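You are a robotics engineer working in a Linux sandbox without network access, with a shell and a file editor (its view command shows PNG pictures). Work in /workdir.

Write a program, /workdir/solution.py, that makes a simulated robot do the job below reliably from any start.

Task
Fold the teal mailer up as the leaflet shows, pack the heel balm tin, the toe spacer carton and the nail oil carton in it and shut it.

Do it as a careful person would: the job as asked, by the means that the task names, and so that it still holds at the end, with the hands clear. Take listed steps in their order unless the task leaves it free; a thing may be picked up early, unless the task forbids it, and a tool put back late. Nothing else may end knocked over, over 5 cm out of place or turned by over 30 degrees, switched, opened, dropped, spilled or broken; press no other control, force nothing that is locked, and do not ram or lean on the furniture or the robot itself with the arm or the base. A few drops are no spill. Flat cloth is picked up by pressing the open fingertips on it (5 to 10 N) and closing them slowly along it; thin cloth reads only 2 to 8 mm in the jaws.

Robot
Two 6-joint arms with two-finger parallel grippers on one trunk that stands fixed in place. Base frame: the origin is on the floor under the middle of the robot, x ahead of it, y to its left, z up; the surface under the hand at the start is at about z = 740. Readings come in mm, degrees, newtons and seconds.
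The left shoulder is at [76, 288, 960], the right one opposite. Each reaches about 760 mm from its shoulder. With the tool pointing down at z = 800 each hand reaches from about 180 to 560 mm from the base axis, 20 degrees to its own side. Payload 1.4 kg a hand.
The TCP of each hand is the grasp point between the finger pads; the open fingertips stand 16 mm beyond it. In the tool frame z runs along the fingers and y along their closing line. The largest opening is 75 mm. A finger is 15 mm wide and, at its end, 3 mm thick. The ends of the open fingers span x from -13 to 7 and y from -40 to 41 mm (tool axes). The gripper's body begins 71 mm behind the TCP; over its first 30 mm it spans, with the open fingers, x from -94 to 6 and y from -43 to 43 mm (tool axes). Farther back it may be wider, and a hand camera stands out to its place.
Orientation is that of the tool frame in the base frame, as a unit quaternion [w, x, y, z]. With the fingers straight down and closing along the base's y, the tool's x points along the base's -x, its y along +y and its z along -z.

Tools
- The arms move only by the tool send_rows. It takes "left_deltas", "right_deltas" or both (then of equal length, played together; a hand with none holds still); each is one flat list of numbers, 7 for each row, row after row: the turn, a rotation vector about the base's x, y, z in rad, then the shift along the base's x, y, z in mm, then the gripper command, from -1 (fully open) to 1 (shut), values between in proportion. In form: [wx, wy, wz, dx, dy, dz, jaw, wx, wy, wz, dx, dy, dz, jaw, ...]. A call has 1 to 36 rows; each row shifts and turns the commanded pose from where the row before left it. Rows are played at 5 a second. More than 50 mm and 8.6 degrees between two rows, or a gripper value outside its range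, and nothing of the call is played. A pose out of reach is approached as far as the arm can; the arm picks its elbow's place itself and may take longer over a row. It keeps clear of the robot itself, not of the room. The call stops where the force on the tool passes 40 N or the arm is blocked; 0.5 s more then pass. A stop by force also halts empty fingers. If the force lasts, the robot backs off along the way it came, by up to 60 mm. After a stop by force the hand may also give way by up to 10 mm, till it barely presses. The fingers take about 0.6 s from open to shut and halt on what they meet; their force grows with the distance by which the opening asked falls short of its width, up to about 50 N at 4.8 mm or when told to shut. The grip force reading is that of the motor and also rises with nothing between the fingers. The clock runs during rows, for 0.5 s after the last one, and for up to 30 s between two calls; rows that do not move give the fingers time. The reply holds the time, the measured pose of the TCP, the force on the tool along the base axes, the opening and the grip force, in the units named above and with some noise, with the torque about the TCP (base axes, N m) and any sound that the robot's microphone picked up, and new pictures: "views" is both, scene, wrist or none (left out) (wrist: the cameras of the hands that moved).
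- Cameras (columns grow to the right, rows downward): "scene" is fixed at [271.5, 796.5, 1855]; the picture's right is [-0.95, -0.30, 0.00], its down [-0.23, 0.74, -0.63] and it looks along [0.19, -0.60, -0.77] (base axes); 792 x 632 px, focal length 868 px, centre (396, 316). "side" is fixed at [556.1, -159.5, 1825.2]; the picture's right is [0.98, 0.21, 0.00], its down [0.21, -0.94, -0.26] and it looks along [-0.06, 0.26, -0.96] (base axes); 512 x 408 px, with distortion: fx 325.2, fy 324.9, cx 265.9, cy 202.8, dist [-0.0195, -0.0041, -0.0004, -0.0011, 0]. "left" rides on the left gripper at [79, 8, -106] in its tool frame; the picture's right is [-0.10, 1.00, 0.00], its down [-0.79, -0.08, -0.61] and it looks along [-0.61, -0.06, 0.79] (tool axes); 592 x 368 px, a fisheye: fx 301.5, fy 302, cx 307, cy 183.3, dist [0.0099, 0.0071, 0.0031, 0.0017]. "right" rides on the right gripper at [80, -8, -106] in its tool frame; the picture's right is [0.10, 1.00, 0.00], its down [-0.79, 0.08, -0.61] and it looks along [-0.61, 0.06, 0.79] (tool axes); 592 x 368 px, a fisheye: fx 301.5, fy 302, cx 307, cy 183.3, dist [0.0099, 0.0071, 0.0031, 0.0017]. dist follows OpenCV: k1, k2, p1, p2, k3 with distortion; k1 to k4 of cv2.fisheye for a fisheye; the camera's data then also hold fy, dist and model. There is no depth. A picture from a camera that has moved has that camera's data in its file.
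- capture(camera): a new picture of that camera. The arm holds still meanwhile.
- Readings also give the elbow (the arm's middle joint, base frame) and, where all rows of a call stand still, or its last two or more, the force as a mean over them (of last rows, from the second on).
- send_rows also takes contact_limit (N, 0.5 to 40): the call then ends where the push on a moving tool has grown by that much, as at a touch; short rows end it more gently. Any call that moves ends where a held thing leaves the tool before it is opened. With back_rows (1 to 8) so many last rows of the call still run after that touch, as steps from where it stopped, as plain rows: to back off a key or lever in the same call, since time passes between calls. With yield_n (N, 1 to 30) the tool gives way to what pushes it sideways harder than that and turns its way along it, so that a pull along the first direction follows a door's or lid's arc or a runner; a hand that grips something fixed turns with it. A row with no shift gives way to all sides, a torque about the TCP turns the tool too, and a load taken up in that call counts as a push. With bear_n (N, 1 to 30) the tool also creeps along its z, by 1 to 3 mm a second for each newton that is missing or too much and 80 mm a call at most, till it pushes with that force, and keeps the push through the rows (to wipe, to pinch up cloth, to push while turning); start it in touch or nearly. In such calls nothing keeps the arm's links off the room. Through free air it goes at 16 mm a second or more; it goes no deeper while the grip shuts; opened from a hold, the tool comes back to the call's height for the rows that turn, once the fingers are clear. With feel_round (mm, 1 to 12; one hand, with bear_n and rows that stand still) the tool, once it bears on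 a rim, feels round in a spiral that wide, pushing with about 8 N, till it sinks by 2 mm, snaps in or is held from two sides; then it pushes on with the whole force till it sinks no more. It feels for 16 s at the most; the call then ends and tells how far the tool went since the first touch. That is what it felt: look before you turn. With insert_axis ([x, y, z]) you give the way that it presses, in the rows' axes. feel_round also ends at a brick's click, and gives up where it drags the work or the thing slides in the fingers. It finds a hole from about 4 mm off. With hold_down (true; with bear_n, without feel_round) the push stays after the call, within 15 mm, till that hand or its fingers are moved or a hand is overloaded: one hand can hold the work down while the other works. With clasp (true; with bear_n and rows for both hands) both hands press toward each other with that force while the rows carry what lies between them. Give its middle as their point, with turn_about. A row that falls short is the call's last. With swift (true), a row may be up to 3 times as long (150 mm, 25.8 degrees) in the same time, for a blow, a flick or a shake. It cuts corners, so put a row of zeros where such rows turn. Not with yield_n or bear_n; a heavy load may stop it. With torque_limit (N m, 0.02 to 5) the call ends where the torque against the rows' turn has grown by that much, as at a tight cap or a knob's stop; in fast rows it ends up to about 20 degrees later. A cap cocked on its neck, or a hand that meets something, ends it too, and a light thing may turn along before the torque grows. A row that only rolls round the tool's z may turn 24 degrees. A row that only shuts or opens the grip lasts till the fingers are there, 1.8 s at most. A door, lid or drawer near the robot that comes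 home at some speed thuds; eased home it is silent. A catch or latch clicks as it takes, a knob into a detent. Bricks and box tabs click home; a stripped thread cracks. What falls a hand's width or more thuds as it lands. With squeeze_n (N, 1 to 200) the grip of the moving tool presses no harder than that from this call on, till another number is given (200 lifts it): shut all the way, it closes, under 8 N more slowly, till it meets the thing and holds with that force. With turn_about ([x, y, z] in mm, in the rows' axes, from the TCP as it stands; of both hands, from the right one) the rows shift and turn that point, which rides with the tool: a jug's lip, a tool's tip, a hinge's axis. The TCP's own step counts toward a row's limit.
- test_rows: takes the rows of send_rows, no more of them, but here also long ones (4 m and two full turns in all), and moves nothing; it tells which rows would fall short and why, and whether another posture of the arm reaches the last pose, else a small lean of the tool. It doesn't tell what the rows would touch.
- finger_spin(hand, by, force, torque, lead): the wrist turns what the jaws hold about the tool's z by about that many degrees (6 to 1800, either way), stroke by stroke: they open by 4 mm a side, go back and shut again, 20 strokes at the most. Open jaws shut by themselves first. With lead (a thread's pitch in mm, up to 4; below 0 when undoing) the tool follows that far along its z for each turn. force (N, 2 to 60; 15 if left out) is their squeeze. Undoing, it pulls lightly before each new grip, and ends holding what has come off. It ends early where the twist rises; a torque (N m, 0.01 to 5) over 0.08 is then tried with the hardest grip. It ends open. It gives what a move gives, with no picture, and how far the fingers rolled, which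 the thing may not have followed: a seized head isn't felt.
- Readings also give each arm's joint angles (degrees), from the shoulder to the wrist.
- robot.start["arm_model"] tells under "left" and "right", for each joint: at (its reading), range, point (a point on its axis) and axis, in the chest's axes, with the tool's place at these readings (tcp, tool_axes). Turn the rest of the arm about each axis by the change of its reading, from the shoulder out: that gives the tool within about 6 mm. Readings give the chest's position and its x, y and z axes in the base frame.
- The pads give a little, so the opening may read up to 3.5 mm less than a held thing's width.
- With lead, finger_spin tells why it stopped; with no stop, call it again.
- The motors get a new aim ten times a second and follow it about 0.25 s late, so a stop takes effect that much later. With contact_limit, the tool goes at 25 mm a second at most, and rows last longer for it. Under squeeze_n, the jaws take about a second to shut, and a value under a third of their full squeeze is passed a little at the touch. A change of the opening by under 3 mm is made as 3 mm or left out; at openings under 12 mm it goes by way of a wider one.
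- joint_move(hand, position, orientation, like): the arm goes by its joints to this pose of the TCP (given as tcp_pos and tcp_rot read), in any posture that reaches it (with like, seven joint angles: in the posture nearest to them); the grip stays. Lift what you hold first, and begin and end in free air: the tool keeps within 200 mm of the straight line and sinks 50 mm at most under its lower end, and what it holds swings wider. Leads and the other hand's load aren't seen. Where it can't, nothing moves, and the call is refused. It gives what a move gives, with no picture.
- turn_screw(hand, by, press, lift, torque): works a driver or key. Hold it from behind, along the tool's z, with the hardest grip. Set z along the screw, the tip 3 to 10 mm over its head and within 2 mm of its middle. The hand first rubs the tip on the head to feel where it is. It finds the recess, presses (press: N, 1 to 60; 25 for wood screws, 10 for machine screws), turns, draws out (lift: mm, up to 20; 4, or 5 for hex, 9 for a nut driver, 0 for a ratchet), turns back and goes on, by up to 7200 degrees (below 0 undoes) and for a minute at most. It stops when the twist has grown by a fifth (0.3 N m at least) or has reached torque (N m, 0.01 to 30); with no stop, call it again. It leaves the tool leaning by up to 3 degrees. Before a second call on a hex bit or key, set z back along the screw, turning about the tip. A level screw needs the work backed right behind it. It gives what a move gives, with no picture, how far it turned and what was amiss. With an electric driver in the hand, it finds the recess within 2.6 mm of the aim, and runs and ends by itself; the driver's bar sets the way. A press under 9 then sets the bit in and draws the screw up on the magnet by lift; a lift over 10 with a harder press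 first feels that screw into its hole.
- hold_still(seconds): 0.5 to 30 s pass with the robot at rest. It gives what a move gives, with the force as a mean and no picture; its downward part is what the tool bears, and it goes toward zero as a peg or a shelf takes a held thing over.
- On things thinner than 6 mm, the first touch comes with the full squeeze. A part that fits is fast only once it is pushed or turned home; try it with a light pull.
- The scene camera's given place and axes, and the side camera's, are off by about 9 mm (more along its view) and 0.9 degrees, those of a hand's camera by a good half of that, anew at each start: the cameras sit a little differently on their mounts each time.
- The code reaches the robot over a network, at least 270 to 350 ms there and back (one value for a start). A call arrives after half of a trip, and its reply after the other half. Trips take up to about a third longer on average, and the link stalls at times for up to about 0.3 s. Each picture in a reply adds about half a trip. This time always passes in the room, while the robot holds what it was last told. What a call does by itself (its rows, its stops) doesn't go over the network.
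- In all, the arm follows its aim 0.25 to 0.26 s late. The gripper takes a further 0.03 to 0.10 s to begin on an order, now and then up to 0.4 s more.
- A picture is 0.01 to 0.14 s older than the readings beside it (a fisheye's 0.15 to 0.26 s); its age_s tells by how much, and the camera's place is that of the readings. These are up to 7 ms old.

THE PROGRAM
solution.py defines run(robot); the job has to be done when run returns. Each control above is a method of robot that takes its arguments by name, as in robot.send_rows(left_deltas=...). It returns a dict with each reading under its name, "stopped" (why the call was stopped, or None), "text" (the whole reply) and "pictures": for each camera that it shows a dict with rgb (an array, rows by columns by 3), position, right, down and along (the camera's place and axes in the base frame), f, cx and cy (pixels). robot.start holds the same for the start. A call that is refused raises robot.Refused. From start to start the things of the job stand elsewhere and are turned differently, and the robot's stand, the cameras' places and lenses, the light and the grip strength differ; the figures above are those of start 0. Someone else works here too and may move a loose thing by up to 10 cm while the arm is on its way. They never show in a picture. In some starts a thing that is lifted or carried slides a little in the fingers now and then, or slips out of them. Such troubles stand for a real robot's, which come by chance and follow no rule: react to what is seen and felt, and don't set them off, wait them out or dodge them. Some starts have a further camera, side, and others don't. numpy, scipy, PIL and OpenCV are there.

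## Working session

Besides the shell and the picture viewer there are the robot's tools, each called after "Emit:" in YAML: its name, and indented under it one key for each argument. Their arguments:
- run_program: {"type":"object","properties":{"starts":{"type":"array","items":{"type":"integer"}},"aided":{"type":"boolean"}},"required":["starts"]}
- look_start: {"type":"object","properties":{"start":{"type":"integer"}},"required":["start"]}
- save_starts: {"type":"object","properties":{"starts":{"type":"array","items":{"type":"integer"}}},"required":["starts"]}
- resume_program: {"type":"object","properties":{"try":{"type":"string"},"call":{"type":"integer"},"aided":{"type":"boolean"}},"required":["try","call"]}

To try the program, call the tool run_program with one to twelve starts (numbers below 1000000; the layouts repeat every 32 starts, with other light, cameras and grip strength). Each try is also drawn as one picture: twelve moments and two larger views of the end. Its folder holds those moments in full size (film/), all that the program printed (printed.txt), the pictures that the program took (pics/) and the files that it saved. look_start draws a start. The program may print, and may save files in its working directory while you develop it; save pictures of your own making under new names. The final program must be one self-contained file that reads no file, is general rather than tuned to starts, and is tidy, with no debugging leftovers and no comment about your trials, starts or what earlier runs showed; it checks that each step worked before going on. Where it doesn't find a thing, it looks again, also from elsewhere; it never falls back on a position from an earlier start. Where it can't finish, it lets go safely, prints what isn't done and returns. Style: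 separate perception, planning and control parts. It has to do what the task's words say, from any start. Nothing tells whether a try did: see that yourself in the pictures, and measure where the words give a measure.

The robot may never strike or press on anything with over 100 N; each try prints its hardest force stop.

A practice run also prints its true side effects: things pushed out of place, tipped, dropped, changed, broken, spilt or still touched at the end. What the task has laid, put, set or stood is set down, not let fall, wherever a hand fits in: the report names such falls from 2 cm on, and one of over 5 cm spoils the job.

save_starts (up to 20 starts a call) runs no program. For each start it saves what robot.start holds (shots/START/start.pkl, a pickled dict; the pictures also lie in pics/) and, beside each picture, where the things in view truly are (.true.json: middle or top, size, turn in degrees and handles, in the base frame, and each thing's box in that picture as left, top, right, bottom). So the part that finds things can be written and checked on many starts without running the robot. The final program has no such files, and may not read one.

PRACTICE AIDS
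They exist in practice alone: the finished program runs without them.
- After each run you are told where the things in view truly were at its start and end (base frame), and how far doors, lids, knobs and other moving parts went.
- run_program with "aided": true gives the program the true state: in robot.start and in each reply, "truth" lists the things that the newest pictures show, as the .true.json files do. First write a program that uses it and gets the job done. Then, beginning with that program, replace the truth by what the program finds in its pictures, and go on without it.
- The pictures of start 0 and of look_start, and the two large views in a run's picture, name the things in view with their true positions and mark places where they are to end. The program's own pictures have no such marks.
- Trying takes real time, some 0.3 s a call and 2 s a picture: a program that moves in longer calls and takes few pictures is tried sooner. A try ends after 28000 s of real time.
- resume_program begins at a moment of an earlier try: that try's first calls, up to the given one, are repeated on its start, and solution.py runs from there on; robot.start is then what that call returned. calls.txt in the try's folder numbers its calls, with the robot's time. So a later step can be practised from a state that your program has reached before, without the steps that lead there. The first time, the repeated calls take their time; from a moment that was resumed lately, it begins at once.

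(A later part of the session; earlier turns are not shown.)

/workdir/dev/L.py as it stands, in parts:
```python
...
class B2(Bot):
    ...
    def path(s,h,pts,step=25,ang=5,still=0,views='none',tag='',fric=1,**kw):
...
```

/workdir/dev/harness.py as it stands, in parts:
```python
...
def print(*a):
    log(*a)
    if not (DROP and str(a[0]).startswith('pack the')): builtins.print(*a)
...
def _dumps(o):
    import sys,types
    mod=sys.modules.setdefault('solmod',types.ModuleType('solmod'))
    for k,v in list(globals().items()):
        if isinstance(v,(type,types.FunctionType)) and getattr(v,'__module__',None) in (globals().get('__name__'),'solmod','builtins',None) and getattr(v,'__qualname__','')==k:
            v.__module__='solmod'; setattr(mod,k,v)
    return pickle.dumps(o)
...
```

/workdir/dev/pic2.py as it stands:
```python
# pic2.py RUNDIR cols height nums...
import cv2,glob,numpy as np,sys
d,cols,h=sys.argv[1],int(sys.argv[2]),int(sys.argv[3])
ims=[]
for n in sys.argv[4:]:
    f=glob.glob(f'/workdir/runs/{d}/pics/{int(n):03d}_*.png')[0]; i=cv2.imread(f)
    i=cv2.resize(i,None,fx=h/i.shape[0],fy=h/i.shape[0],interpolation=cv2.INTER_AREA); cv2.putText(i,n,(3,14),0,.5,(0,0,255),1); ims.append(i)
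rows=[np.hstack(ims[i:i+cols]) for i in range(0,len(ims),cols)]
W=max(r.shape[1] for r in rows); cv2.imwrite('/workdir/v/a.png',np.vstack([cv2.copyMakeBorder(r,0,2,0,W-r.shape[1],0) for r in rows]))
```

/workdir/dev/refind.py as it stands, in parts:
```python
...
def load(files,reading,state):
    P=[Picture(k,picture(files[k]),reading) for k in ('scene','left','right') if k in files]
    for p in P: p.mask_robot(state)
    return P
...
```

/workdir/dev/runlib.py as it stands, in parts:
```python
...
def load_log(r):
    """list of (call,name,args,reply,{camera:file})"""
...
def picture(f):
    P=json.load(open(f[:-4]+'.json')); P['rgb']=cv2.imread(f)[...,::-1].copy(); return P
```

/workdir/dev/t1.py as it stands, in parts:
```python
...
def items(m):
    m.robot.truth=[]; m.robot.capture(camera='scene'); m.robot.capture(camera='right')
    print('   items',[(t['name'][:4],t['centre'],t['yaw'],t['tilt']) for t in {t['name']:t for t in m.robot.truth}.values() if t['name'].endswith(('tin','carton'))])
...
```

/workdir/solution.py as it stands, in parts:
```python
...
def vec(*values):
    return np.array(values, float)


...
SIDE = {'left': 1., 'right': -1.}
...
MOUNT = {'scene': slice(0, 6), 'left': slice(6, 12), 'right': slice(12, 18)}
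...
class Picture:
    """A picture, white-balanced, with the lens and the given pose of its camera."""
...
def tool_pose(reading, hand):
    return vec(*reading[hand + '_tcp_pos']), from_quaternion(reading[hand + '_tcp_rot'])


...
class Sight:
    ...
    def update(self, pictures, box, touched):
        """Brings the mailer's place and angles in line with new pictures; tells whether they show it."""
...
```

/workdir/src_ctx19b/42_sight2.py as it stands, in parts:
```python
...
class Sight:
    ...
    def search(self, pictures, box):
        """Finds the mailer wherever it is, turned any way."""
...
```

View /workdir/runs/090_start222/film.png

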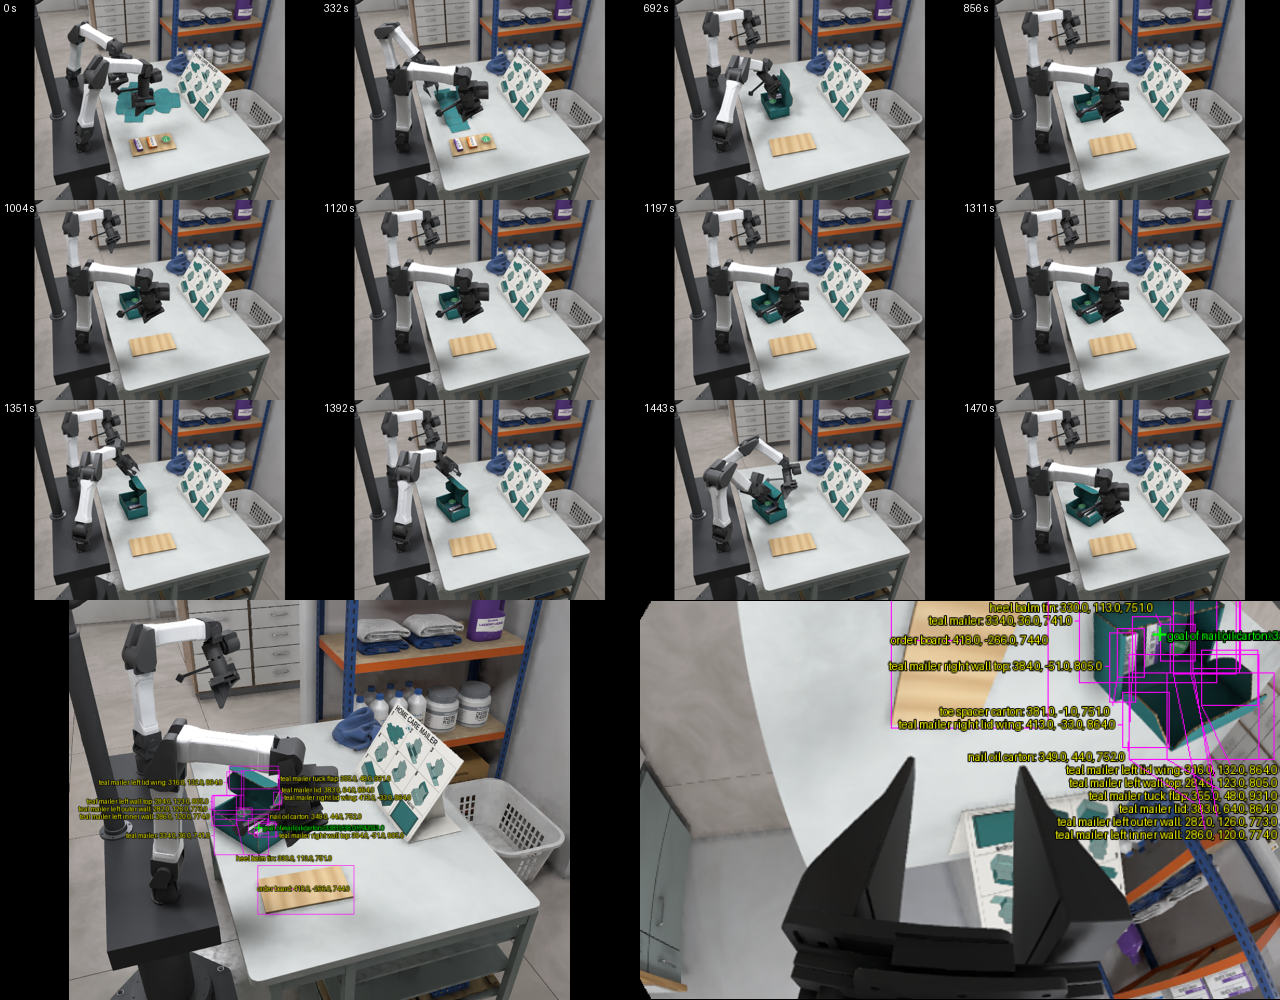

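```bash
cd /workdir && python3 - <<'P'
import cv2,glob,numpy as np
d='runs/090_start222/pics/'
rows=[]
for trio in ((384,385,386),(397,398,399),(410,411,412),(424,425,426),(444,445,446)):
    r=[]
    for n in trio[1:]:
        i=cv2.imread(glob.glob(d+f'{n}_*.png')[0]); cv2.putText(i,str(n),(3,14),0,.5,(0,0,255),1); r.append(i[:200])
    rows.append(np.hstack(r))
cv2.imwrite('v/a.png',np.vstack(rows))
P
awk '$1>=340 && $1<=425' runs/090_start222/calls.txt | awk '{printf "%s:%s%s ",$1,$2,substr($4,1,1)}'
```

```text
340:745.9c 341:751.7s 342:752.0c 343:752.5c 344:757.1s 345:758.4s 346:761.7s 347:762.0c 348:762.5c 349:769.8s 350:773.5s 351:776.5s 352:778.3s 353:779.8s 354:784.0s 355:784.4c 356:785.0c 357:785.5c 358:792.9s 359:793.2c 360:793.8c 361:798.4s 362:799.6s 363:805.3s 364:807.9s 365:810.0s 366:811.5s 367:817.0s 368:817.3c 369:817.9c 370:818.4c 371:831.0s 372:831.4c 373:832.0c 374:836.5s 375:838.7s 376:844.3s 377:846.7s 378:849.0s 379:850.4s 380:855.9s 381:856.2c 382:856.8c 383:857.3c 384:869.4s 385:870.9s 386:871.2c 387:871.7c 388:876.2s 389:878.0s 390:879.1s 391:881.7s 392:882.9s 393:885.4s 394:890.1s 395:890.4c 396:891.0c 397:891.5c 398:898.2s 399:899.7s 400:900.0c 401:900.6c 402:905.1s 403:908.4s 404:908.6c 405:909.2c 406:912.3s 407:914.2s 408:916.0s 409:918.4s 410:919.6s 411:921.0s 412:922.8s 413:926.0s 414:930.5s 415:930.8c 416:931.3c 417:931.9c 418:939.8s 419:940.1c 420:940.6c 421:944.9s 422:948.2s 423:948.5c 424:949.0c 425:952.6s 
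```

View /workdir/v/a.png

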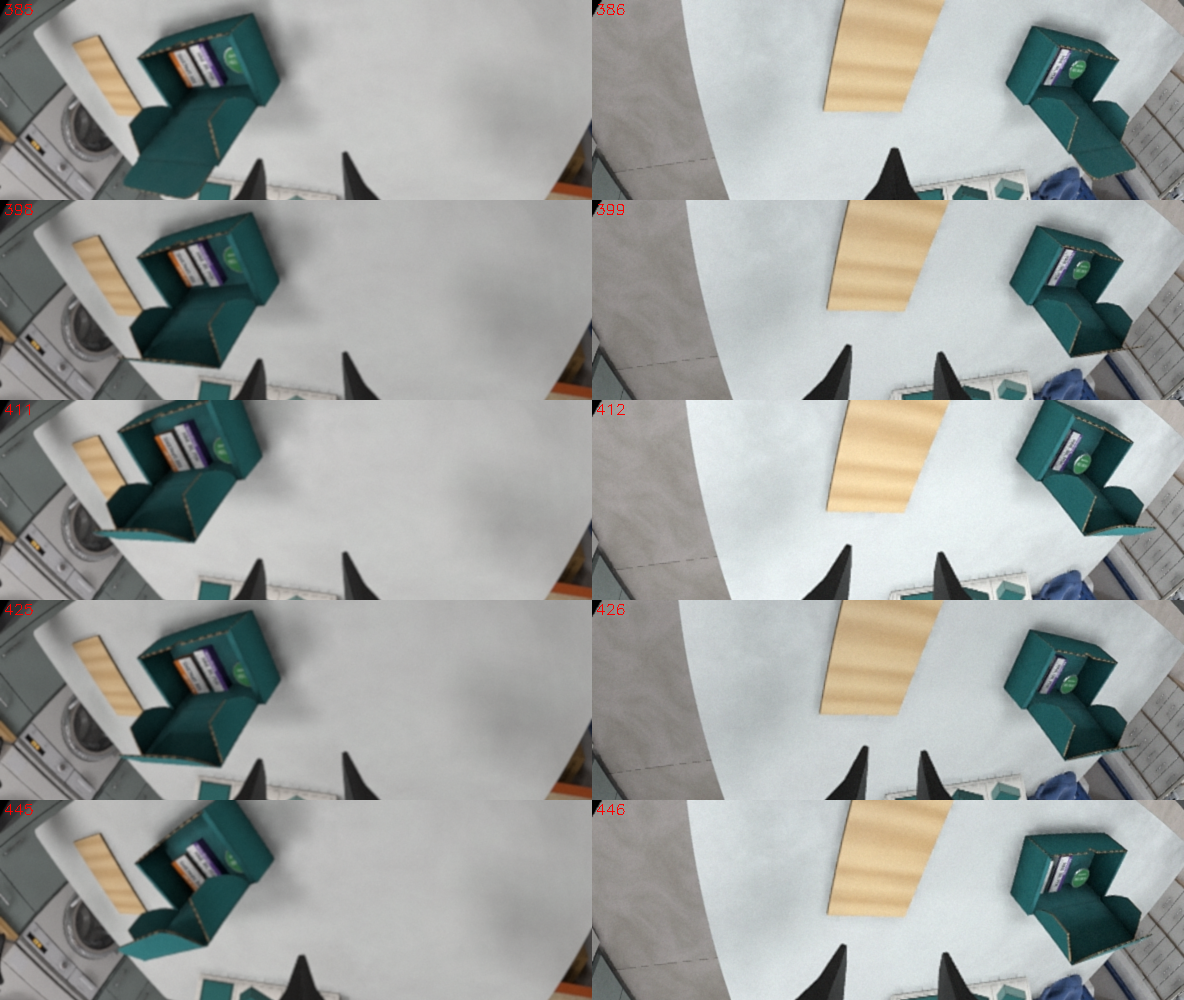

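```bash
cd /workdir && cat > dev/wingstat.py <<'P'
import glob,re,sys
for g in sys.argv[1:]:
  for f in sorted(glob.glob(f'/workdir/runs/{g}_start*/trace.txt')):
    t=open(f).read()
    if '= fold_wing' not in t and '= lead_tuck' not in t: continue
    out=[]
    for blk in re.split(r'\n(?=# )',t):
        m=re.search(r'\n = (fold_wing|fold_tuck|lead_tuck_in|press_lid|\w*wing\w*) (?!.*REFUSED)',blk)
        if not m: continue
        looks=re.findall(r'look lr .*',blk)
        vals=re.findall(r'\b(LW|RW|tu|li)=(-?\d+)\(([-+]\d+)\)',looks[-1]) if looks else []
        out.append({'fold_wing':'W','fold_tuck':'T','lead_tuck_in':'L','press_lid':'P'}.get(m.group(1),m.group(1))+':'+','.join(f'{a}{b}({c})' for a,b,c in vals))
    print(f.split('/')[-2].replace('start',''),' '.join(out))
P
python3 dev/wingstat.py '06[5-9]' '07[0-9]' '08[0-3]'; grep -n "def rest_after" -A8 src/*.py; grep -n "^def sweep" -B3 -A32 src/55_moves.py; sh mk.sh "MAXTRY=4"
```

```text
068_19 W:LW89(-2) W: T:tu55(-1) L:li91(-8) P:li91(-8)
068_24 W:LW90(-2) W: T:tu55(-2) L:li91(-8),tu89(+2) P:
068_27 W:LW91(-0) W: T:tu56(-2) L:li78(-1),tu99(+4) P:li91(-8),tu88(+2)
068_28 W:LW88(-2) W: T:tu57(-2) L:li77(-0),tu99(-7) P:li91(-0),tu88(+2)
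068_29 W:LW91(-2) W: T:tu57(-1) L:li78(-1),tu99(+4) P:li91(-8),tu88(+2)
068_30 W:LW90(-2) W:li-3(+0) T:tu59(-3) L:li78(-1),tu98(+9) P:li91(-7),tu88(+2)
068_31 W:LW91(-1) W: T:tu57(+3) L:li79(-1),tu98(+6) P:li91(-8),tu88(+2)
068_33 W:LW90(-2) W: T:tu55(-2) L:li78(-0),tu99(-6) P:li91(-2),tu88(+0)
068_34 W:LW91(+0) W: T:tu57(-2) L:li79(-1),tu98(+4) P:li91(-2),tu88(-1)
068_35 W:LW90(-2) W: T:tu57(-2) L:li78(-1),RW92(+7),tu99(+3) P:li91(-1),tu88(+0)
068_38 W:LW90(-2) W:RW89(+4) T:tu56(-2) L:li91(+0) P:
069_32 W:LW91(-1) W: T:tu56(-2) L:li78(-0),tu99(-2) P:li91(-6),tu88(+1)
069_37 W:LW90(-1) W: T:tu56(+2) L:li91(-1) P:
069_39 W:LW90(-1) W:RW90(-1) T:tu56(-1) L:li78(-1),tu99(+5) P:li91(-7),tu88(+1)
069_40 W:LW90(-1) W: T:tu57(-2) L:li77(-1),tu99(+7) P:li91(+18),tu88(-16) P:li91(+19),tu88(+20)
069_41 W: W:LW91(-2) W: T:tu57(+4) L:li78(-0),tu99(+4) P:li91(-8),tu89(+2)
069_42 W:LW90(-3) W: T:tu57(-3) L:li78(+1),tu99(-5) P:li91(-1),tu88(-2)
069_43 W:LW90(-0) W: T:li-2(+1),tu57(-2) L:li77(+0),tu99(-9) P:li90(-4),tu90(-1)
069_44 W:LW92(+0) W:RW88(-0) T:tu56(-2) L:li91(-7) P: P:
069_45 W:LW90(-1) W: T:tu56(-1) L:li77(-1),tu99(+5) P:li91(-8),tu88(+2)
069_46 W:LW91(-2) W: T:tu56(+4) L:li79(-1),tu98(-7) P:li91(-6),tu88(+1)
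069_47 W:LW88(-2) W:RW90(+3) T:tu57(-1) L:li76(-1),tu100(-13) P:li90(-1),tu89(+1)
069_48 W:LW89(-0) W: T:tu58(-3) L:li77(-1),tu99(+8) P:li91(-8),tu88(+3)
077_130 W:LW91(-1) W: T:li-3(+1),tu60(-2) L:li78(-1),tu99(-10) P:li91(-8),tu89(+1)
077_131 W:LW91(-2) W: T:tu57(+1) L:li91(-8) P:li91(-8)
077_132 W:LW91(-0) W:RW90(+2) T:tu55(-3) L:li77(-1),tu99(+6) P:li91(-7),tu88(+2)
077_133 W:LW91(-2) W: T:tu59(-2) L:li77(-1) P:li91(-7),tu88(+20)
077_134 W:LW91(-1) W:li-2(+0),RW85(+6) T:RW85(+6),tu56(-3) L:li91(+2) P:
077_135 W:LW91(-2) W: T:tu57(-2) L:li78(-1),tu99(+4) P:li91(-7),tu88(+2)
077_136 W:LW92(-2) W: T:tu58(-2) L:li77(-0),tu99(-6) P:li91(-7),tu89(+2)
077_137 W:LW88(-2) W: T:tu57(-2) L:li90(-7),tu90(+2) P:li91(-8)
077_138 W:LW91(+0) W: T:tu58(-2) L:li91(-7) P:li91(-7)
080_134 W:LW91(-2)
083_166 W:LW91(-2) W:RW88(+0) T:tu57(-0) L:li91(-7),tu89(+2) P:li91(-7)
083_170 W:LW90(-1) W: T:tu59(-2) L:li46(-2),tu78(+0) L:li77(-2),tu100(+2) P:li91(-2),tu89(+1)
083_174 W:LW91(-2) W: T:tu58(-4) L:li75(-0) P:li90(-2),tu90(-2)
083_180 W:LW91(-2) W:li-5(+1) T:tu58(+3) L:li78(-0),tu99(-6) P:li91(-8),tu89(+2)
083_181 W:LW89(-2) W:RW91(+6) T:li-3(+2),RW91(+7),tu60(-5) L:li77(-0),RW91(+7),tu99(+3) P:li90(-2),RW91(+7),tu90(+0)
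083_186 W:LW88(-2) W: T:tu57(-2) L:li77(-0),tu100(-7) P:li91(-7),tu89(+2)
src/55_moves.py:9:def rest_after(angle):
src/55_moves.py-10-    """Where a crease comes to rest after it was folded this far."""
src/55_moves.py-11-    return max(0.56 * (angle - 7.), 0.)
src/55_moves.py-12-
src/55_moves.py-13-
src/55_moves.py-14-def posture(lean_u, lean_v, camera):
src/55_moves.py-15-    """Tool axes: the hand leans over the mailer by these angles, its camera toward an azimuth."""
src/55_moves.py-16-    return rotation(vec(-lean_v, lean_u, 0.)) @ rz(camera + 180.) @ DOWN
src/55_moves.py-17-
314-           Way(last.at + 45 * X - 5 * Z, folds={'left back ear': -22., 'right back ear': -22.}))
315-
316-
317:def sweep_limits(first, last):
318-    """Limits for the first and the last posture of a sweep (two leans and the camera's azimuth)."""
319-    ranges = {'u': (-55, 50), 'v': (-40, 65), 'camera': (60, 300)}
320-    return {f'{end}_{name}': (low, usual, high) for end, posture in (('first', first), ('last', last))
321-            for (name, (low, high)), usual in zip(ranges.items(), posture)}
322-
323-
324:def sweep(m, side, name, spots, moment, angle, postures, giving=0., brace=0.):
325-    """Folds a flap about an upright crease with the shut fingertips, from one posture to another."""
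326-    hand, start = FLANK[side], m.box[name]
327-    first, last = (vec(*(postures[f'{end}_{part}'] for part in ('u', 'v', 'camera'))) for end in ('first', 'last'))
328-    radius = abs(spots[0][1] - PANELS[INDEX[name]].crease[1])
329-    parent = PANELS[INDEX[name]].parent
330-    upright = m.box[parent]
331-
332-    def pushing(a, share=1.):
333-        done = np.clip(a / angle, 0., 1.)
334-        u, v, camera = first + done * (last - first)
335-        spot = spots[0] + done * (spots[1] - spots[0])
336-        folds = {name: a, parent: min(upright + share * giving * (cos(a) + .6), 92.)}
337-        return fingertip_on(m, name, *spot, folds, posture(u, side * v, side * camera),
338-                            share * moment / radius, step=8.)
339-
340-    clear = pushing(start - 22., 0.)
341-    m.reach(hand, Way(clear.at - 45 * clear.R[:, 2], clear.R, clear.point, 0., touch={name: FROM_OUTSIDE}))
342-    m.look(hand)
343-    start, upright = m.box[name], m.box[parent]
344-    m.move(hand, Way(pushing(start - 22., 0.).at, step=15.), pushing(start, 0.),
345-           *(pushing(a) for a in np.linspace(start, angle, 9)[1:]), still=1, brace=brace)
346-    rest = rest_after(angle)
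347-    clear = pushing(rest - 20., 0.)
348-    m.move(hand, pushing(angle - 25., .6), pushing(angle - 50., .3), pushing(rest, 0.),
349-           Way(clear.at, clear.R, clear.point), Way(clear.at - 45 * clear.R[:, 2]), brace=brace)
350-
351-
352-@tunable(**sweep_limits((-9, 50, 95), (-1, 44, 128)))
353-def fold_front_ear(m, side, angle, **postures):
354-    spot = vec(-98., side * 145.)
355-    sweep(m, side, FLANK[side] + ' front ear', (spot, spot), 90., angle, postures)
356-
```

Emit:
run_program:
  starts: [222,223,225]
  aided: true

```text
start 222: the program ran to its end; ended at 848 s after 385 calls; force stops 0; side effects: none; picture: runs/091_start222/film.png
truly, at the start (base frame, mm): teal mailer middle [438.0, 176.0, 741.0], turned -108.0 degrees; heel balm tin middle [495.0, -271.0, 756.0], turned 81.0 degrees; teal mailer inside top [442.0, 175.0, 743.0], turned -108.0 degrees; toe spacer carton middle [415.0, -266.0, 756.0], turned 87.0 degrees; nail oil carton middle [340.0, -261.0, 757.0], turned 92.0 degrees; teal mailer right front ear middle [312.0, 82.0, 741.0], turned to -0.0 degrees (shut 90.0, open 0.0); order board middle [418.0, -266.0, 744.0], turned 86.0 degrees; teal mailer right wall top middle [387.0, 14.0, 741.0], turned to 0.0 degrees (shut 90.0, open 0.0); teal mailer right outer wall middle [397.0, 48.0, 741.0], turned to 0.0 degrees (shut 90.0, open 0.0); teal mailer right inner wall middle [376.0, -18.0, 741.0], turned to 0.0 degrees (shut 90.0, open 0.0); teal mailer front wall middle [349.0, 204.0, 741.0], turned to 0.0 degrees (shut 90.0, open 0.0); teal mailer right back ear middle [487.0, 27.0, 741.0], turned to 0.0 degrees (shut 90.0, open 0.0); teal mailer back wall middle [527.0, 148.0, 741.0], turned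 to -0.0 degrees (shut 90.0, open 0.0); teal mailer left front ear middle [389.0, 325.0, 741.0], turned to -0.0 degrees (shut 90.0, open 0.0); teal mailer right lid wing middle [580.0, 10.0, 741.0], turned to 0.0 degrees (shut 90.0, open 0.0); teal mailer left outer wall middle [478.0, 305.0, 741.0], turned to 0.0 degrees (shut 90.0, open 0.0)
truly, at the end (base frame, mm): teal mailer middle [381.0, 92.0, 741.0], turned -83.0 degrees; heel balm tin middle [374.0, 148.0, 752.0], turned -150.0 degrees; teal mailer inside top [385.0, 92.0, 743.0], turned -83.0 degrees; toe spacer carton middle [394.0, 36.0, 751.0], turned 8.0 degrees; nail oil carton middle [385.0, 89.0, 752.0], turned 8.0 degrees; teal mailer left wall top middle [369.0, 191.0, 805.0], turned to 86.4 degrees (shut 90.0, open 0.0); order board middle [418.0, -266.0, 744.0], turned 86.0 degrees; teal mailer left outer wall middle [368.0, 195.0, 773.0], turned to 89.6 degrees (shut 90.0, open 0.0); teal mailer left front ear middle [334.0, 187.0, 772.0], turned to 89.5 degrees (shut 90.0, open 0.0); teal mailer left lid wing middle [370.0, 183.0, 779.0], turned to 90.7 degrees (shut 90.0, open 0.0); teal mailer left inner wall middle [369.0, 187.0, 774.0], turned to 93.0 degrees (shut 90.0, open 0.0); teal mailer left back ear middle [402.0, 195.0, 771.0], turned to 89.6 degrees (shut 90.0, open 0.0); teal mailer lid middle [381.0, 92.0, 802.0], turned to 91.1 degrees (shut 90.0, open 0.0); teal mailer front wall middle [319.0, 84.0, 773.0], turned to 89.3 degrees (shut 90.0, open 0.0); teal mailer tuck flap middle [322.0, 85.0, 772.0], turned to 88.5 degrees (shut 90.0, open 0.0); teal mailer back wall middle [441.0, 99.0, 773.0], turned to 91.1 degrees (shut 90.0, open 0.0)
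truly, parts that move: teal mailer right front ear turns from 90 (shut) to 0 (open) degrees: -0 at the start, -14 to 163.7 on the way, 89.5 at the end; teal mailer right wall top turns from 90 (shut) to 0 (open) degrees: 0 at the start, 0 to 96.9 on the way, 86.1 at the end; teal mailer right outer wall turns from 90 (shut) to 0 (open) degrees: 0 at the start, 0 to 90.4 on the way, 89.6 at the end; teal mailer right inner wall turns from 90 (shut) to 0 (open) degrees: 0 at the start, 0 to 109.7 on the way, 93.3 at the end; teal mailer front wall turns from 90 (shut) to 0 (open) degrees: 0 at the start, 0 to 144.7 on the way, 89.3 at the end; teal mailer right back ear turns from 90 (shut) to 0 (open) degrees: 0 at the start, -66.3 to 156.6 on the way, 89.6 at the end; teal mailer back wall turns from 90 (shut) to 0 (open) degrees: -0 at the start, -0 to 160.2 on the way, 91.1 at the end; teal mailer left front ear turns from 90 (shut) to 0 (open) degrees: -0 at the start, -14 to 160.9 on the way, 89.5 at the end
UNDONE []
wall 07:13:38 07:35:38 calls 385 time 845.9 real 1320

start 223: the program ran to its end; ended at 1053 s after 455 calls; force stops 0; side effects: none; picture: runs/091_start223/film.png
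truly, at the start (base frame, mm): teal mailer middle [404.0, 186.0, 741.0], turned -119.0 degrees; heel balm tin middle [450.0, -305.0, 756.0], turned 15.0 degrees; teal mailer inside top [408.0, 184.0, 743.0], turned -119.0 degrees; toe spacer carton middle [421.0, -229.0, 756.0], turned 21.0 degrees; nail oil carton middle [395.0, -159.0, 757.0], turned 26.0 degrees; teal mailer right outer wall middle [339.0, 68.0, 741.0], turned to 0.0 degrees (shut 90.0, open 0.0); teal mailer right wall top middle [322.0, 37.0, 741.0], turned to 0.0 degrees (shut 90.0, open 0.0); teal mailer right front ear middle [262.0, 119.0, 741.0], turned to -0.0 degrees (shut 90.0, open 0.0); teal mailer right inner wall middle [306.0, 7.0, 741.0], turned to 0.0 degrees (shut 90.0, open 0.0); teal mailer right back ear middle [423.0, 30.0, 741.0], turned to 0.0 degrees (shut 90.0, open 0.0); teal mailer front wall middle [323.0, 231.0, 741.0], turned to 0.0 degrees (shut 90.0, open 0.0); teal mailer back wall middle [486.0, 141.0, 741.0], turned to -0.0 degrees (shut 90.0, open 0.0); order board middle [422.0, -232.0, 744.0], turned 21.0 degrees; teal mailer right lid wing middle [511.0, -4.0, 741.0], turned to 0.0 degrees (shut 90.0, open 0.0); teal mailer lid middle [566.0, 97.0, 741.0], turned to 0.0 degrees (shut 90.0, open 0.0); teal mailer left front ear middle [385.0, 342.0, 741.0], turned to -0.0 degrees (shut 90.0, open 0.0)
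truly, at the end (base frame, mm): teal mailer middle [378.0, 94.0, 741.0], turned -85.0 degrees; heel balm tin middle [373.0, 152.0, 752.0], turned 14.0 degrees; teal mailer inside top [382.0, 95.0, 743.0], turned -85.0 degrees; toe spacer carton middle [395.0, 42.0, 751.0], turned 4.0 degrees; nail oil carton middle [383.0, 93.0, 752.0], turned 5.0 degrees; teal mailer left wall top middle [370.0, 194.0, 805.0], turned to 82.7 degrees (shut 90.0, open 0.0); teal mailer left outer wall middle [370.0, 198.0, 773.0], turned to 89.6 degrees (shut 90.0, open 0.0); teal mailer left front ear middle [336.0, 191.0, 772.0], turned to 89.5 degrees (shut 90.0, open 0.0); teal mailer left lid wing middle [371.0, 186.0, 779.0], turned to 91.1 degrees (shut 90.0, open 0.0); teal mailer left inner wall middle [371.0, 191.0, 774.0], turned to 96.6 degrees (shut 90.0, open 0.0); order board middle [422.0, -232.0, 744.0], turned 21.0 degrees; teal mailer left back ear middle [404.0, 197.0, 771.0], turned to 89.6 degrees (shut 90.0, open 0.0); teal mailer lid middle [379.0, 94.0, 802.0], turned to 91.1 degrees (shut 90.0, open 0.0); teal mailer front wall middle [317.0, 89.0, 773.0], turned to 89.2 degrees (shut 90.0, open 0.0); teal mailer tuck flap middle [320.0, 90.0, 772.0], turned to 88.5 degrees (shut 90.0, open 0.0); teal mailer back wall middle [439.0, 99.0, 773.0], turned to 91.1 degrees (shut 90.0, open 0.0)
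truly, parts that move: teal mailer right outer wall turns from 90 (shut) to 0 (open) degrees: 0 at the start, 0 to 90.4 on the way, 89.6 at the end; teal mailer right wall top turns from 90 (shut) to 0 (open) degrees: 0 at the start, 0 to 94.4 on the way, 84.3 at the end; teal mailer right front ear turns from 90 (shut) to 0 (open) degrees: -0 at the start, -13.4 to 167.3 on the way, 89.6 at the end; teal mailer right inner wall turns from 90 (shut) to 0 (open) degrees: 0 at the start, 0 to 109.9 on the way, 95 at the end; teal mailer right back ear turns from 90 (shut) to 0 (open) degrees: 0 at the start, -64.9 to 158.9 on the way, 89.5 at the end; teal mailer front wall turns from 90 (shut) to 0 (open) degrees: 0 at the start, 0 to 144.3 on the way, 89.2 at the end; teal mailer back wall turns from 90 (shut) to 0 (open) degrees: -0 at the start, -0.1 to 159.8 on the way, 91.1 at the end; teal mailer right lid wing turns from 90 (shut) to 0 (open) degrees: 0 at the start, 0 to 172 on the way, 91.5 at the end
UNDONE []
wall 07:13:38 07:40:20 calls 455 time 1050.9 real 1602

start 225: the program ran to its end; ended at 436 s after 179 calls; force stops 0; side effects: parcel front is still touched; picture: runs/091_start225/film.png
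truly, at the start (base frame, mm): teal mailer middle [471.0, 233.0, 741.0], turned -78.0 degrees; heel balm tin middle [454.0, -249.0, 756.0], turned 8.0 degrees; teal mailer inside top [475.0, 234.0, 743.0], turned -78.0 degrees; toe spacer carton middle [435.0, -170.0, 756.0], turned 14.0 degrees; nail oil carton middle [418.0, -97.0, 757.0], turned 19.0 degrees; teal mailer front wall middle [381.0, 213.0, 741.0], turned to 0.0 degrees (shut 90.0, open 0.0); teal mailer right front ear middle [409.0, 89.0, 741.0], turned to -0.0 degrees (shut 90.0, open 0.0); teal mailer right outer wall middle [500.0, 101.0, 741.0], turned to 0.0 degrees (shut 90.0, open 0.0); order board middle [436.0, -173.0, 744.0], turned 14.0 degrees; teal mailer left front ear middle [355.0, 338.0, 741.0], turned to -0.0 degrees (shut 90.0, open 0.0); teal mailer right wall top middle [507.0, 67.0, 741.0], turned to 0.0 degrees (shut 90.0, open 0.0); teal mailer right inner wall middle [515.0, 34.0, 741.0], turned to 0.0 degrees (shut 90.0, open 0.0); teal mailer left outer wall middle [443.0, 365.0, 741.0], turned to 0.0 degrees (shut 90.0, open 0.0); teal mailer back wall middle [562.0, 253.0, 741.0], turned to -0.0 degrees (shut 90.0, open 0.0); teal mailer right back ear middle [588.0, 128.0, 741.0], turned to 0.0 degrees (shut 90.0, open 0.0); teal mailer left wall top middle [435.0, 399.0, 741.0], turned to 0.0 degrees (shut 90.0, open 0.0)
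truly, at the end (base frame, mm): teal mailer middle [388.0, 103.0, 742.0], turned -88.0 degrees; heel balm tin middle [454.0, -249.0, 756.0], turned 8.0 degrees; teal mailer inside top [392.0, 103.0, 743.0], turned -88.0 degrees; toe spacer carton middle [435.0, -170.0, 756.0], turned 14.0 degrees; nail oil carton middle [418.0, -97.0, 757.0], turned 19.0 degrees; teal mailer left front ear middle [347.0, 204.0, 774.0], turned to 83.9 degrees (shut 90.0, open 0.0); teal mailer front wall middle [324.0, 100.0, 773.0], turned to 85.5 degrees (shut 90.0, open 0.0); teal mailer left outer wall middle [383.0, 238.0, 742.0], turned to 0.0 degrees (shut 90.0, open 0.0); teal mailer left back ear middle [418.0, 208.0, 772.0], turned to 82.6 degrees (shut 90.0, open 0.0); teal mailer left wall top middle [381.0, 273.0, 742.0], turned to 0.0 degrees (shut 90.0, open 0.0); teal mailer back wall middle [450.0, 106.0, 773.0], turned to 90.0 degrees (shut 90.0, open 0.0); teal mailer left lid wing middle [448.0, 221.0, 865.0], turned to 1.1 degrees (shut 90.0, open 0.0); teal mailer left inner wall middle [380.0, 307.0, 742.0], turned to -0.0 degrees (shut 90.0, open 0.0); teal mailer lid middle [453.0, 106.0, 864.0], turned to -3.7 degrees (shut 90.0, open 0.0); teal mailer right front ear middle [356.0, 2.0, 774.0], turned to 89.9 degrees (shut 90.0, open 0.0); teal mailer right back ear middle [426.0, 3.0, 772.0], turned to 85.4 degrees (shut 90.0, open 0.0)
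truly, parts that move: teal mailer front wall turns from 90 (shut) to 0 (open) degrees: 0 at the start, 0 to 145 on the way, 85.5 at the end; teal mailer right front ear turns from 90 (shut) to 0 (open) degrees: -0 at the start, -14.5 to 170.9 on the way, 89.9 at the end; teal mailer right outer wall turns from 90 (shut) to 0 (open) degrees: 0 at the start, 0 to 38.7 on the way, 35.2 at the end; teal mailer left front ear turns from 90 (shut) to 0 (open) degrees: -0 at the start, -14.5 to 160.9 on the way, 83.9 at the end; teal mailer right wall top turns from 90 (shut) to 0 (open) degrees: 0 at the start, 0 to 8 on the way, 1 at the end; teal mailer right inner wall turns from 90 (shut) to 0 (open) degrees: 0 at the start, 0 to 7.1 on the way, 1.1 at the end; teal mailer left outer wall turns from 90 (shut) to 0 (open) degrees: 0 at the start, 0 to 11.4 on the way, 0 at the end; teal mailer back wall turns from 90 (shut) to 0 (open) degrees: -0 at the start, -0 to 159.8 on the way, 90 at the end
stopped
wall 07:13:39 07:25:03 calls 179 time 434.3 real 685
```

```bash
cd /workdir && python3 dev/wingstat.py 091; for s in 222 223; do echo == $s; sed -n '/# bend the left wing/,$p' runs/091_start$s/trace.txt | grep -v "~" | cut -c1-170; done; echo == 225; sed -n '/# lock the right/,$p' runs/091_start225/trace.txt | cut -c1-170
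```

```text
091_222 W:LW91(-3) W: T:tu56(+5) L:li76(-0),tu100(-6) P:li91(-8),tu88(+3)
091_223 W:LW91(-2) W:RW92(+3) T:tu58(-15) T:tu62(-3) L:li77(-1) P:li91(-8),tu88(+2)
== 222
# bend the left wing @301 t=661 real=1053
 = fold_wing Lik=11@0/30 lean=50 along=52 first_u=3 first_v=33 first_camera=220 last_u=-53 last_v=-15 last_camera=249 side=1 camera=-1  
   [304] look r 0.89 [402 93 5] err [-10 -4 -1]  
   [309] look l 0.92 [403 93 4] err [-10 -6 -0] ba=90(+0) tu=4(-1) 
   [318] look lr 0.94 [401 92 5] err [-11 -4 -1] LW=91(-3) 
# bend the right wing @318 t=701 real=1110
 = fold_wing Rik=12@28/33 lean=50 along=52 first_u=-1 first_v=46 first_camera=144 last_u=-53 last_v=27 last_camera=257 side=-1 camera=1  
   [321] look l 0.88 [401 92 5] err [-9 -5 -1]  
   [327] look r 0.90 [401 93 5] err [-9 -7 -1] li=-0(-1) tu=0(+0) 
   [336] look lr 0.94 [397 93 5] err [-9 -4 -1]  
# bend the tuck @336 t=742 real=1175
 = fold_tuck Rik=7@15/25 lean=50 along=-19 lid=-22 side=-1 camera=-1 angle=115 
   [339] look r 0.91 [397 93 5] err [-9 -3 -1] RW=86(+2) 
   [349] look lr 0.85 [394 92 6] err [-10 -4 -1] tu=56(+5) 
# shut the lid @349 t=775 real=1219
 = lead_tuck_in Rtrunk=10@15/27 lean=25 along=17 first_tilt=40 stop_u=16 stop_v=47 stop_camera=167 side=-1 camera=-1 
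   [352] look r 0.89 [394 92 6] err [-10 -4 -1]  
   [356] look l 0.92 [395 92 6] err [-8 -4 -1] li=41(-2) tu=93(-1) 
   [368] look lr 0.92 moved[-13 -0 1] [381 92 7] err [-6 -4 -1] li=76(-0) tu=100(-6) 
# shut the lid @368 t=818 real=1282
 = press_lid Lik=11@0/8 v=0 lean_u=-10 lean_v=0 camera=180 right 
   [372] look r 0.92 [381 92 7] err [-7 -4 -1] tu=100(-7) 
   [385] look lr 0.92 [381 92 7] err [-9 -3 -1] li=91(-8) tu=88(+3) 
UNDONE []
wall 07:13:38 07:35:38 calls 385 time 845.9 real 1320
== 223
# bend the left wing @345 t=790 real=1220
 = fold_wing Lik=10@0/30 lean=49 along=52 first_u=1 first_v=36 first_camera=220 last_u=-53 last_v=-13 last_camera=249 side=1 camera=-1  
   [349] look r 0.76 [393 86 3] err [-3 -9 -2]  
   [354] look l 0.92 [393 87 3] err [-3 -9 -1]  
   [363] look lr 0.92 [390 87 3] err [-3 -10 -2] LW=91(-2) 
# bend the right wing @363 t=835 real=1285
 = fold_wing Rik=12@28/33 lean=50 along=52 first_u=-1 first_v=46 first_camera=144 last_u=-53 last_v=27 last_camera=257 side=-1 camera=1  
   [366] look l 0.91 [390 87 3] err [-2 -10 -2]  
   [371] look r 0.90 [390 87 3] err [-2 -11 -2]  
   [380] look lr 0.92 [389 86 3] err [-2 -9 -2] RW=92(+3) 
# bend the tuck @380 t=876 real=1355
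 = fold_tuck Rik=4@15/25 lean=50 along=-20 lid=-22 side=-1 camera=-1 angle=115 
   [383] look r 0.87 [389 86 3] err [-2 -9 -2]  
   [393] look lr 0.88 [386 86 3] err [-1 -9 -2] tu=58(-15) 
# bend the tuck @393 t=910 real=1402
 = fold_tuck Rik=-4@23/33 REFUSED lean=56 along=-28 lid=-22 side=-1 camera=-1 angle=121 
 = carry Lik=10@0/25 lean=-2 along=-2 tilt=15 right camera=-1 [400 85 3]
   [396] look r 0.90 [386 86 3] err [-2 -10 -2]  
   [406] look lr 0.89 [395 95 4] err [-1 -10 -2] tu=58(-15) 
# bend the tuck @406 t=942 real=1448
 = fold_tuck Rik=-1@23/33 REFUSED lean=54 along=-26 lid=-22 side=-1 camera=-1 angle=121 
 = fold_tuck Rik=-1@23/33 lean=54 along=-26 lid=-22 side=-1 camera=-1 angle=121 
   [409] look r 0.92 [395 95 4] err [0 -10 -2]  
   [419] look lr 0.85 [389 94 4] err [1 -9 -2] tu=62(-3) 
# shut the lid @419 t=982 real=1508
 = lead_tuck_in Lik=10@0/26 lean=22 along=22 first_tilt=40 stop_u=13 stop_v=48 stop_camera=159 side=-1 camera=-1 
   [423] look r 0.85 [389 94 4] err [0 -9 -1]  
   [427] look l 0.94 [389 94 4] err [1 -9 -2] ba=91(+1) li=38(-1) tu=98(-11) 
   [439] look lr 0.94 moved[-11 1 1] [378 94 5] err [-0 -8 -1] li=77(-1) 
# shut the lid @439 t=1025 real=1568
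 = press_lid Rik=12@0/8 v=0 lean_u=-10 lean_v=0 camera=180 left 
   [442] look l 0.93 [378 94 5] err [-1 -7 -2]  
   [455] look lr 0.93 [378 94 5] err [-1 -7 -2] li=91(-8) tu=88(+2) 
UNDONE []
wall 07:13:38 07:40:20 calls 455 time 1050.9 real 1602
== 225
# lock the right side wall @144 t=366 real=544
 = stand_back_wall Rbox=10@3/8 lean_u=26 lean_v=65 camera=173 side=-1 push=4 
      ~145 travel r at [111 -123 58] short [0 -4 -3] w 0.0
   [147] look r 0.95 [359 211 -6] err [-2 -3 -1]  
      ~148 move r at [60 -88 48] short [8 -0 4] w 0.0
      ~149 move r at [111 -123 58] short [-1 2 -0] w 0.0
      ~150 travel r at [37 -569 271] short [3 0 0] w 0.0
   [153] look lr 0.93 [358 211 -6] err [-2 -3 -1] ba=92(+0) 
# lock the right side wall @153 t=385 real=580
 = raise_side_wall Lik=-2@2/21 lean=21 along=-3 side=-1 
      ~154 travel r at [-3 -262 47] short [3 -0 3] w 0.0
   [156] look r 0.89 [358 211 -6] err [-3 -2 -1]  
      ~157 move l at [-64 67 36] short [-2 0 -2] w 2.0
      ~158 move r at [-3 -212 12] short [-2 -3 0] w 0.0
      ~159 move r at [-3 -201 56] short [-4 -5 -6] w 0.0
      ~160 move l at [-64 61 29] short [-2 0 -3] w 2.0
      ~161 move r at [-3 -226 82] short [-1 -1 -1] w 0.0
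      ~162 travel r at [45 -569 271] short [1 -0 -2] w 0.0
   [165] look lr 0.93 [358 212 -6] err [-2 -3 -1] ba=86(+0) 
# lock the right side wall @165 t=410 real=633
 = slide Rik=12@0/9 left [380 90 -0]
      ~166 move l at [-65 61 29] short [-3 -10 -2] w 2.0
   [169] look lr 0.94 moved[3 11 1] [388 105 2] err [-5 -3 -1] ba=81(-0) 
# lock the right side wall @169 t=416 real=648
 = stand_back_wall Rbox=5@3/8 lean_u=13 lean_v=61 camera=191 side=-1 push=4 
      ~171 travel r at [96 -123 66] short [1 -2 4] w 0.0
   [173] look r 0.92 [388 104 2] err [-3 -4 -1] RO=36(+1) 
      ~174 move r at [60 -88 48] short [7 -5 6] w 0.0
      ~175 move r at [96 -123 66] short [-0 1 -2] w 0.0
      ~176 travel r at [-68 -461 271] short [2 2 -4] w 0.0
   [179] look lr 0.94 [388 103 2] err [-3 -3 -1] ba=90(+0) RBE=85(-4) 
stopped
wall 07:13:39 07:25:03 calls 179 time 434.3 real 685
```

```bash
cd /workdir && cat runs/090_start222/pics/385_left.json | head -c 900; echo; cat dev/runlib.py | head -50; sed -n 1,25p dev/drypack.py
```

```text
{"position": [222.4, 418.7, 1100.5], "right": [0.2049, 0.9321, -0.2989], "down": [0.6123, 0.1161, 0.782], "along": [0.7636, -0.3432, -0.5469], "f": 301.5, "cx": 307.0, "cy": 183.3, "fy": 302.0, "dist": [0.0099, 0.0071, 0.0031, 0.0017], "model": "fisheye", "age_s": 0.174}
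import pickle,glob,json,cv2,numpy as np,os
def rundir(r): return sorted(glob.glob('/workdir/runs/'+(str(r).replace(':','_start') if ':' in str(r) else f'{int(r):03d}_*')))[0]
def load_log(r):
    """list of (call,name,args,reply,{camera:file})"""
    d=rundir(r); log=pickle.load(open(d+'/log.pkl','rb')); out=[]
    files=sorted(glob.glob(d+'/pics/*.png')); first=os.path.basename(files[0])[:3]
    need=sum(len(e[4]) for e in log); files=files[len(files)-need:] if need else []
    for c,name,k,rep,cams in log:
        pics={}
        for cam in cams:
            f=next(f for f in files if f.endswith(cam+'.png')); files.remove(f); pics[cam]=f
        out.append((c,name,k,rep,pics))
    return out
def picture(f):
    P=json.load(open(f[:-4]+'.json')); P['rgb']=cv2.imread(f)[...,::-1].copy(); return P
import sys; args=sys.argv[1:]; sys.argv=['x']
exec(open('/workdir/dev/dry.py').read())
G={'front':90,'back':90}; G.update({f+k:90 for f in('left','right') for k in(' front ear',' back ear',' outer',' top',' inner')})
def setup(j):
    if os.environ.get("ASIDE"): j.for_packing,j.in_reserve=j.in_reserve,j.for_packing
    j.survey(); j.box.place=vec(380,70,0); j.box.lock(G); j.box['lid']=5; st=[s for s in j.steps() if s[0].startswith('pack')]; j.steps=lambda:st
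    def attempt(move,options,least):
        c,room=tune(j.m,move,options)
        if move is pack and room<1: print(f"{c['item'].name[:3]} {why(j.m,move,c,1)} f{c['facing']} l{c['lean']:.0f} |",end=' ')
        if room>=least: move(j.m,**c)
        elif move is pack: raise KeyboardInterrupt
        return room>=least
    j.attempt=attempt
for n in args:
    try: dry(int(n),setup)
    except KeyboardInterrupt: print(n,'FAIL')
```

```bash
cd /workdir && cat > dev/refit.py <<'P'
# refit pictures of a tidy run, with the calibration of a harness run on the same start
import sys,types,pickle,glob; sys.path.insert(0,'/workdir/dev')
from runlib import *
exec(open('/workdir/runs/091_start222/solution.py').read()); _dumps(0)
job=pickle.loads(pickle.load(open('runs/091_start222/marks.pkl','rb'))[336])
log=load_log('091:222')
mount={}
for c,name,k,rep,pics in log:
    for cam in pics:
        if cam in SIDE and cam not in mount:
            P=Picture(cam,picture(pics[cam]),rep); p,R=tool_pose(rep,cam); mount[cam]=(R.T@(P.p-p),R.T@P.R)
from scipy.spatial.transform import Rotation as Rot
def trio(n):
    D={cam:picture(f'runs/090_start222/pics/{n+i}_{cam}.png') for i,cam in enumerate(MOUNT)}; rd={}
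    for h in SIDE:
        Rc=np.c_[D[h]['right'],D[h]['down'],D[h]['along']]; R=Rc@mount[h][1].T
        rd[h+'_tcp_pos']=vec(*D[h]['position'])-R@mount[h][0]; rd[h+'_tcp_rot']=Rot.from_matrix(R).as_quat()[[3,0,1,2]]; rd[h+'_width']=30.
    return [Picture(c,D[c],rd) for c in MOUNT]
s,box=job.m.sight,job.box
for n,g in ((384,{}),(397,{'tuck':60}),(410,{'tuck':64}),(424,{}),(444,{}),(463,{}),(477,{}),(498,{})):
    for k,v in g.items(): box[k]=v
    ok=s.update(trio(n),box,True); print(n,ok,round(s.fit.agreement,2),box.place,{k:round(box[k]) for k in('lid','tuck','left wing','right wing')})
    ok=s.update(trio(n),box,True); print('   again',round(s.fit.agreement,2),box.place,{k:round(box[k]) for k in('lid','tuck','left wing','right wing')})
P
python3 dev/refit.py
```

```text
Traceback (most recent call last):
  File "/workdir/dev/refit.py", line 11, in <module>
    P=Picture(cam,picture(pics[cam]),rep); p,R=tool_pose(rep,cam); mount[cam]=(R.T@(P.p-p),R.T@P.R)
  File "<string>", line 387, in __init__
  File "<string>", line 454, in tool_pose
KeyError: 'left_tcp_pos'
```

```bash
cd /workdir && sed -i "s/^for c,name,k,rep,pics in log:/for c,name,k,rep0,pics in log:\n    rep=rep0 if 'left_tcp_pos' in rep0 else rep/" dev/refit.py && python3 dev/refit.py
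```

```text
Traceback (most recent call last):
  File "/workdir/dev/refit.py", line 23, in <module>
    ok=s.update(trio(n),box,True); print(n,ok,round(s.fit.agreement,2),box.place,{k:round(box[k]) for k in('lid','tuck','left wing','right wing')})
                                   ~~~~~^^^^^^^^^^^^^^^^^^^^^^^^^^^^^^^^^^^^^^^^^^^^^^^^^^^^^^^^^^^^^^^^^^^^^^^^^^^^^^^^^^^^^^^^^^^^^^^^^^^^^^^^^^^
  File "<string>", line 2731, in print
TypeError: 'list' object is not callable
```

```bash
cd /workdir && sed -i "s/^log=load_log/LG=load_log/; s/pics in log:/pics in LG:/" dev/refit.py && python3 dev/refit.py; python3 dev/pic2.py 090_start222 2 368 389 402 430 434
```

```text
384 True 0.94 [398.2  84.    2.5] {'lid': -1, 'tuck': 2, 'left wing': 87, 'right wing': 93}
   again 0.93 [397.8  83.8   2.5] {'lid': -1, 'tuck': 2, 'left wing': 87, 'right wing': 95}
397 True 0.89 [396.7  83.    2.5] {'lid': -1, 'tuck': 42, 'left wing': 87, 'right wing': 96}
   again 0.89 [396.8  82.8   2.5] {'lid': -1, 'tuck': 42, 'left wing': 87, 'right wing': 96}
410 True 0.89 [343.4  70.4   0.1] {'lid': -2, 'tuck': 59, 'left wing': 88, 'right wing': 97}
   again 0.89 [343.   70.4   0.1] {'lid': -2, 'tuck': 59, 'left wing': 89, 'right wing': 97}
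424 True 0.89 [394.6  84.9   3.4] {'lid': -3, 'tuck': 59, 'left wing': 87, 'right wing': 97}
   again 0.89 [394.7  84.9   3.4] {'lid': -3, 'tuck': 59, 'left wing': 86, 'right wing': 97}
444 True 0.85 [382.1  70.3  15.9] {'lid': -1, 'tuck': 65, 'left wing': 90, 'right wing': 90}
   again 0.87 [381.7  69.8  15.9] {'lid': -1, 'tuck': 65, 'left wing': 90, 'right wing': 85}
463 True 0.91 [351.5  55.9  18.7] {'lid': -1, 'tuck': 66, 'left wing': 90, 'right wing': 71}
   again 0.9 [351.6  55.6  18.7] {'lid': -1, 'tuck': 66, 'left wing': 91, 'right wing': 70}
477 True 0.88 [390.7  82.    2.7] {'lid': 0, 'tuck': 66, 'left wing': 88, 'right wing': 70}
   again 0.88 [390.9  82.2   2.7] {'lid': 0, 'tuck': 66, 'left wing': 88, 'right wing': 69}
498 True 0.82 [381.3  64.3  14.1] {'lid': -1, 'tuck': 65, 'left wing': 90, 'right wing': 69}
   again 0.85 [381.   63.9  14.2] {'lid': -1, 'tuck': 65, 'left wing': 90, 'right wing': 70}
```

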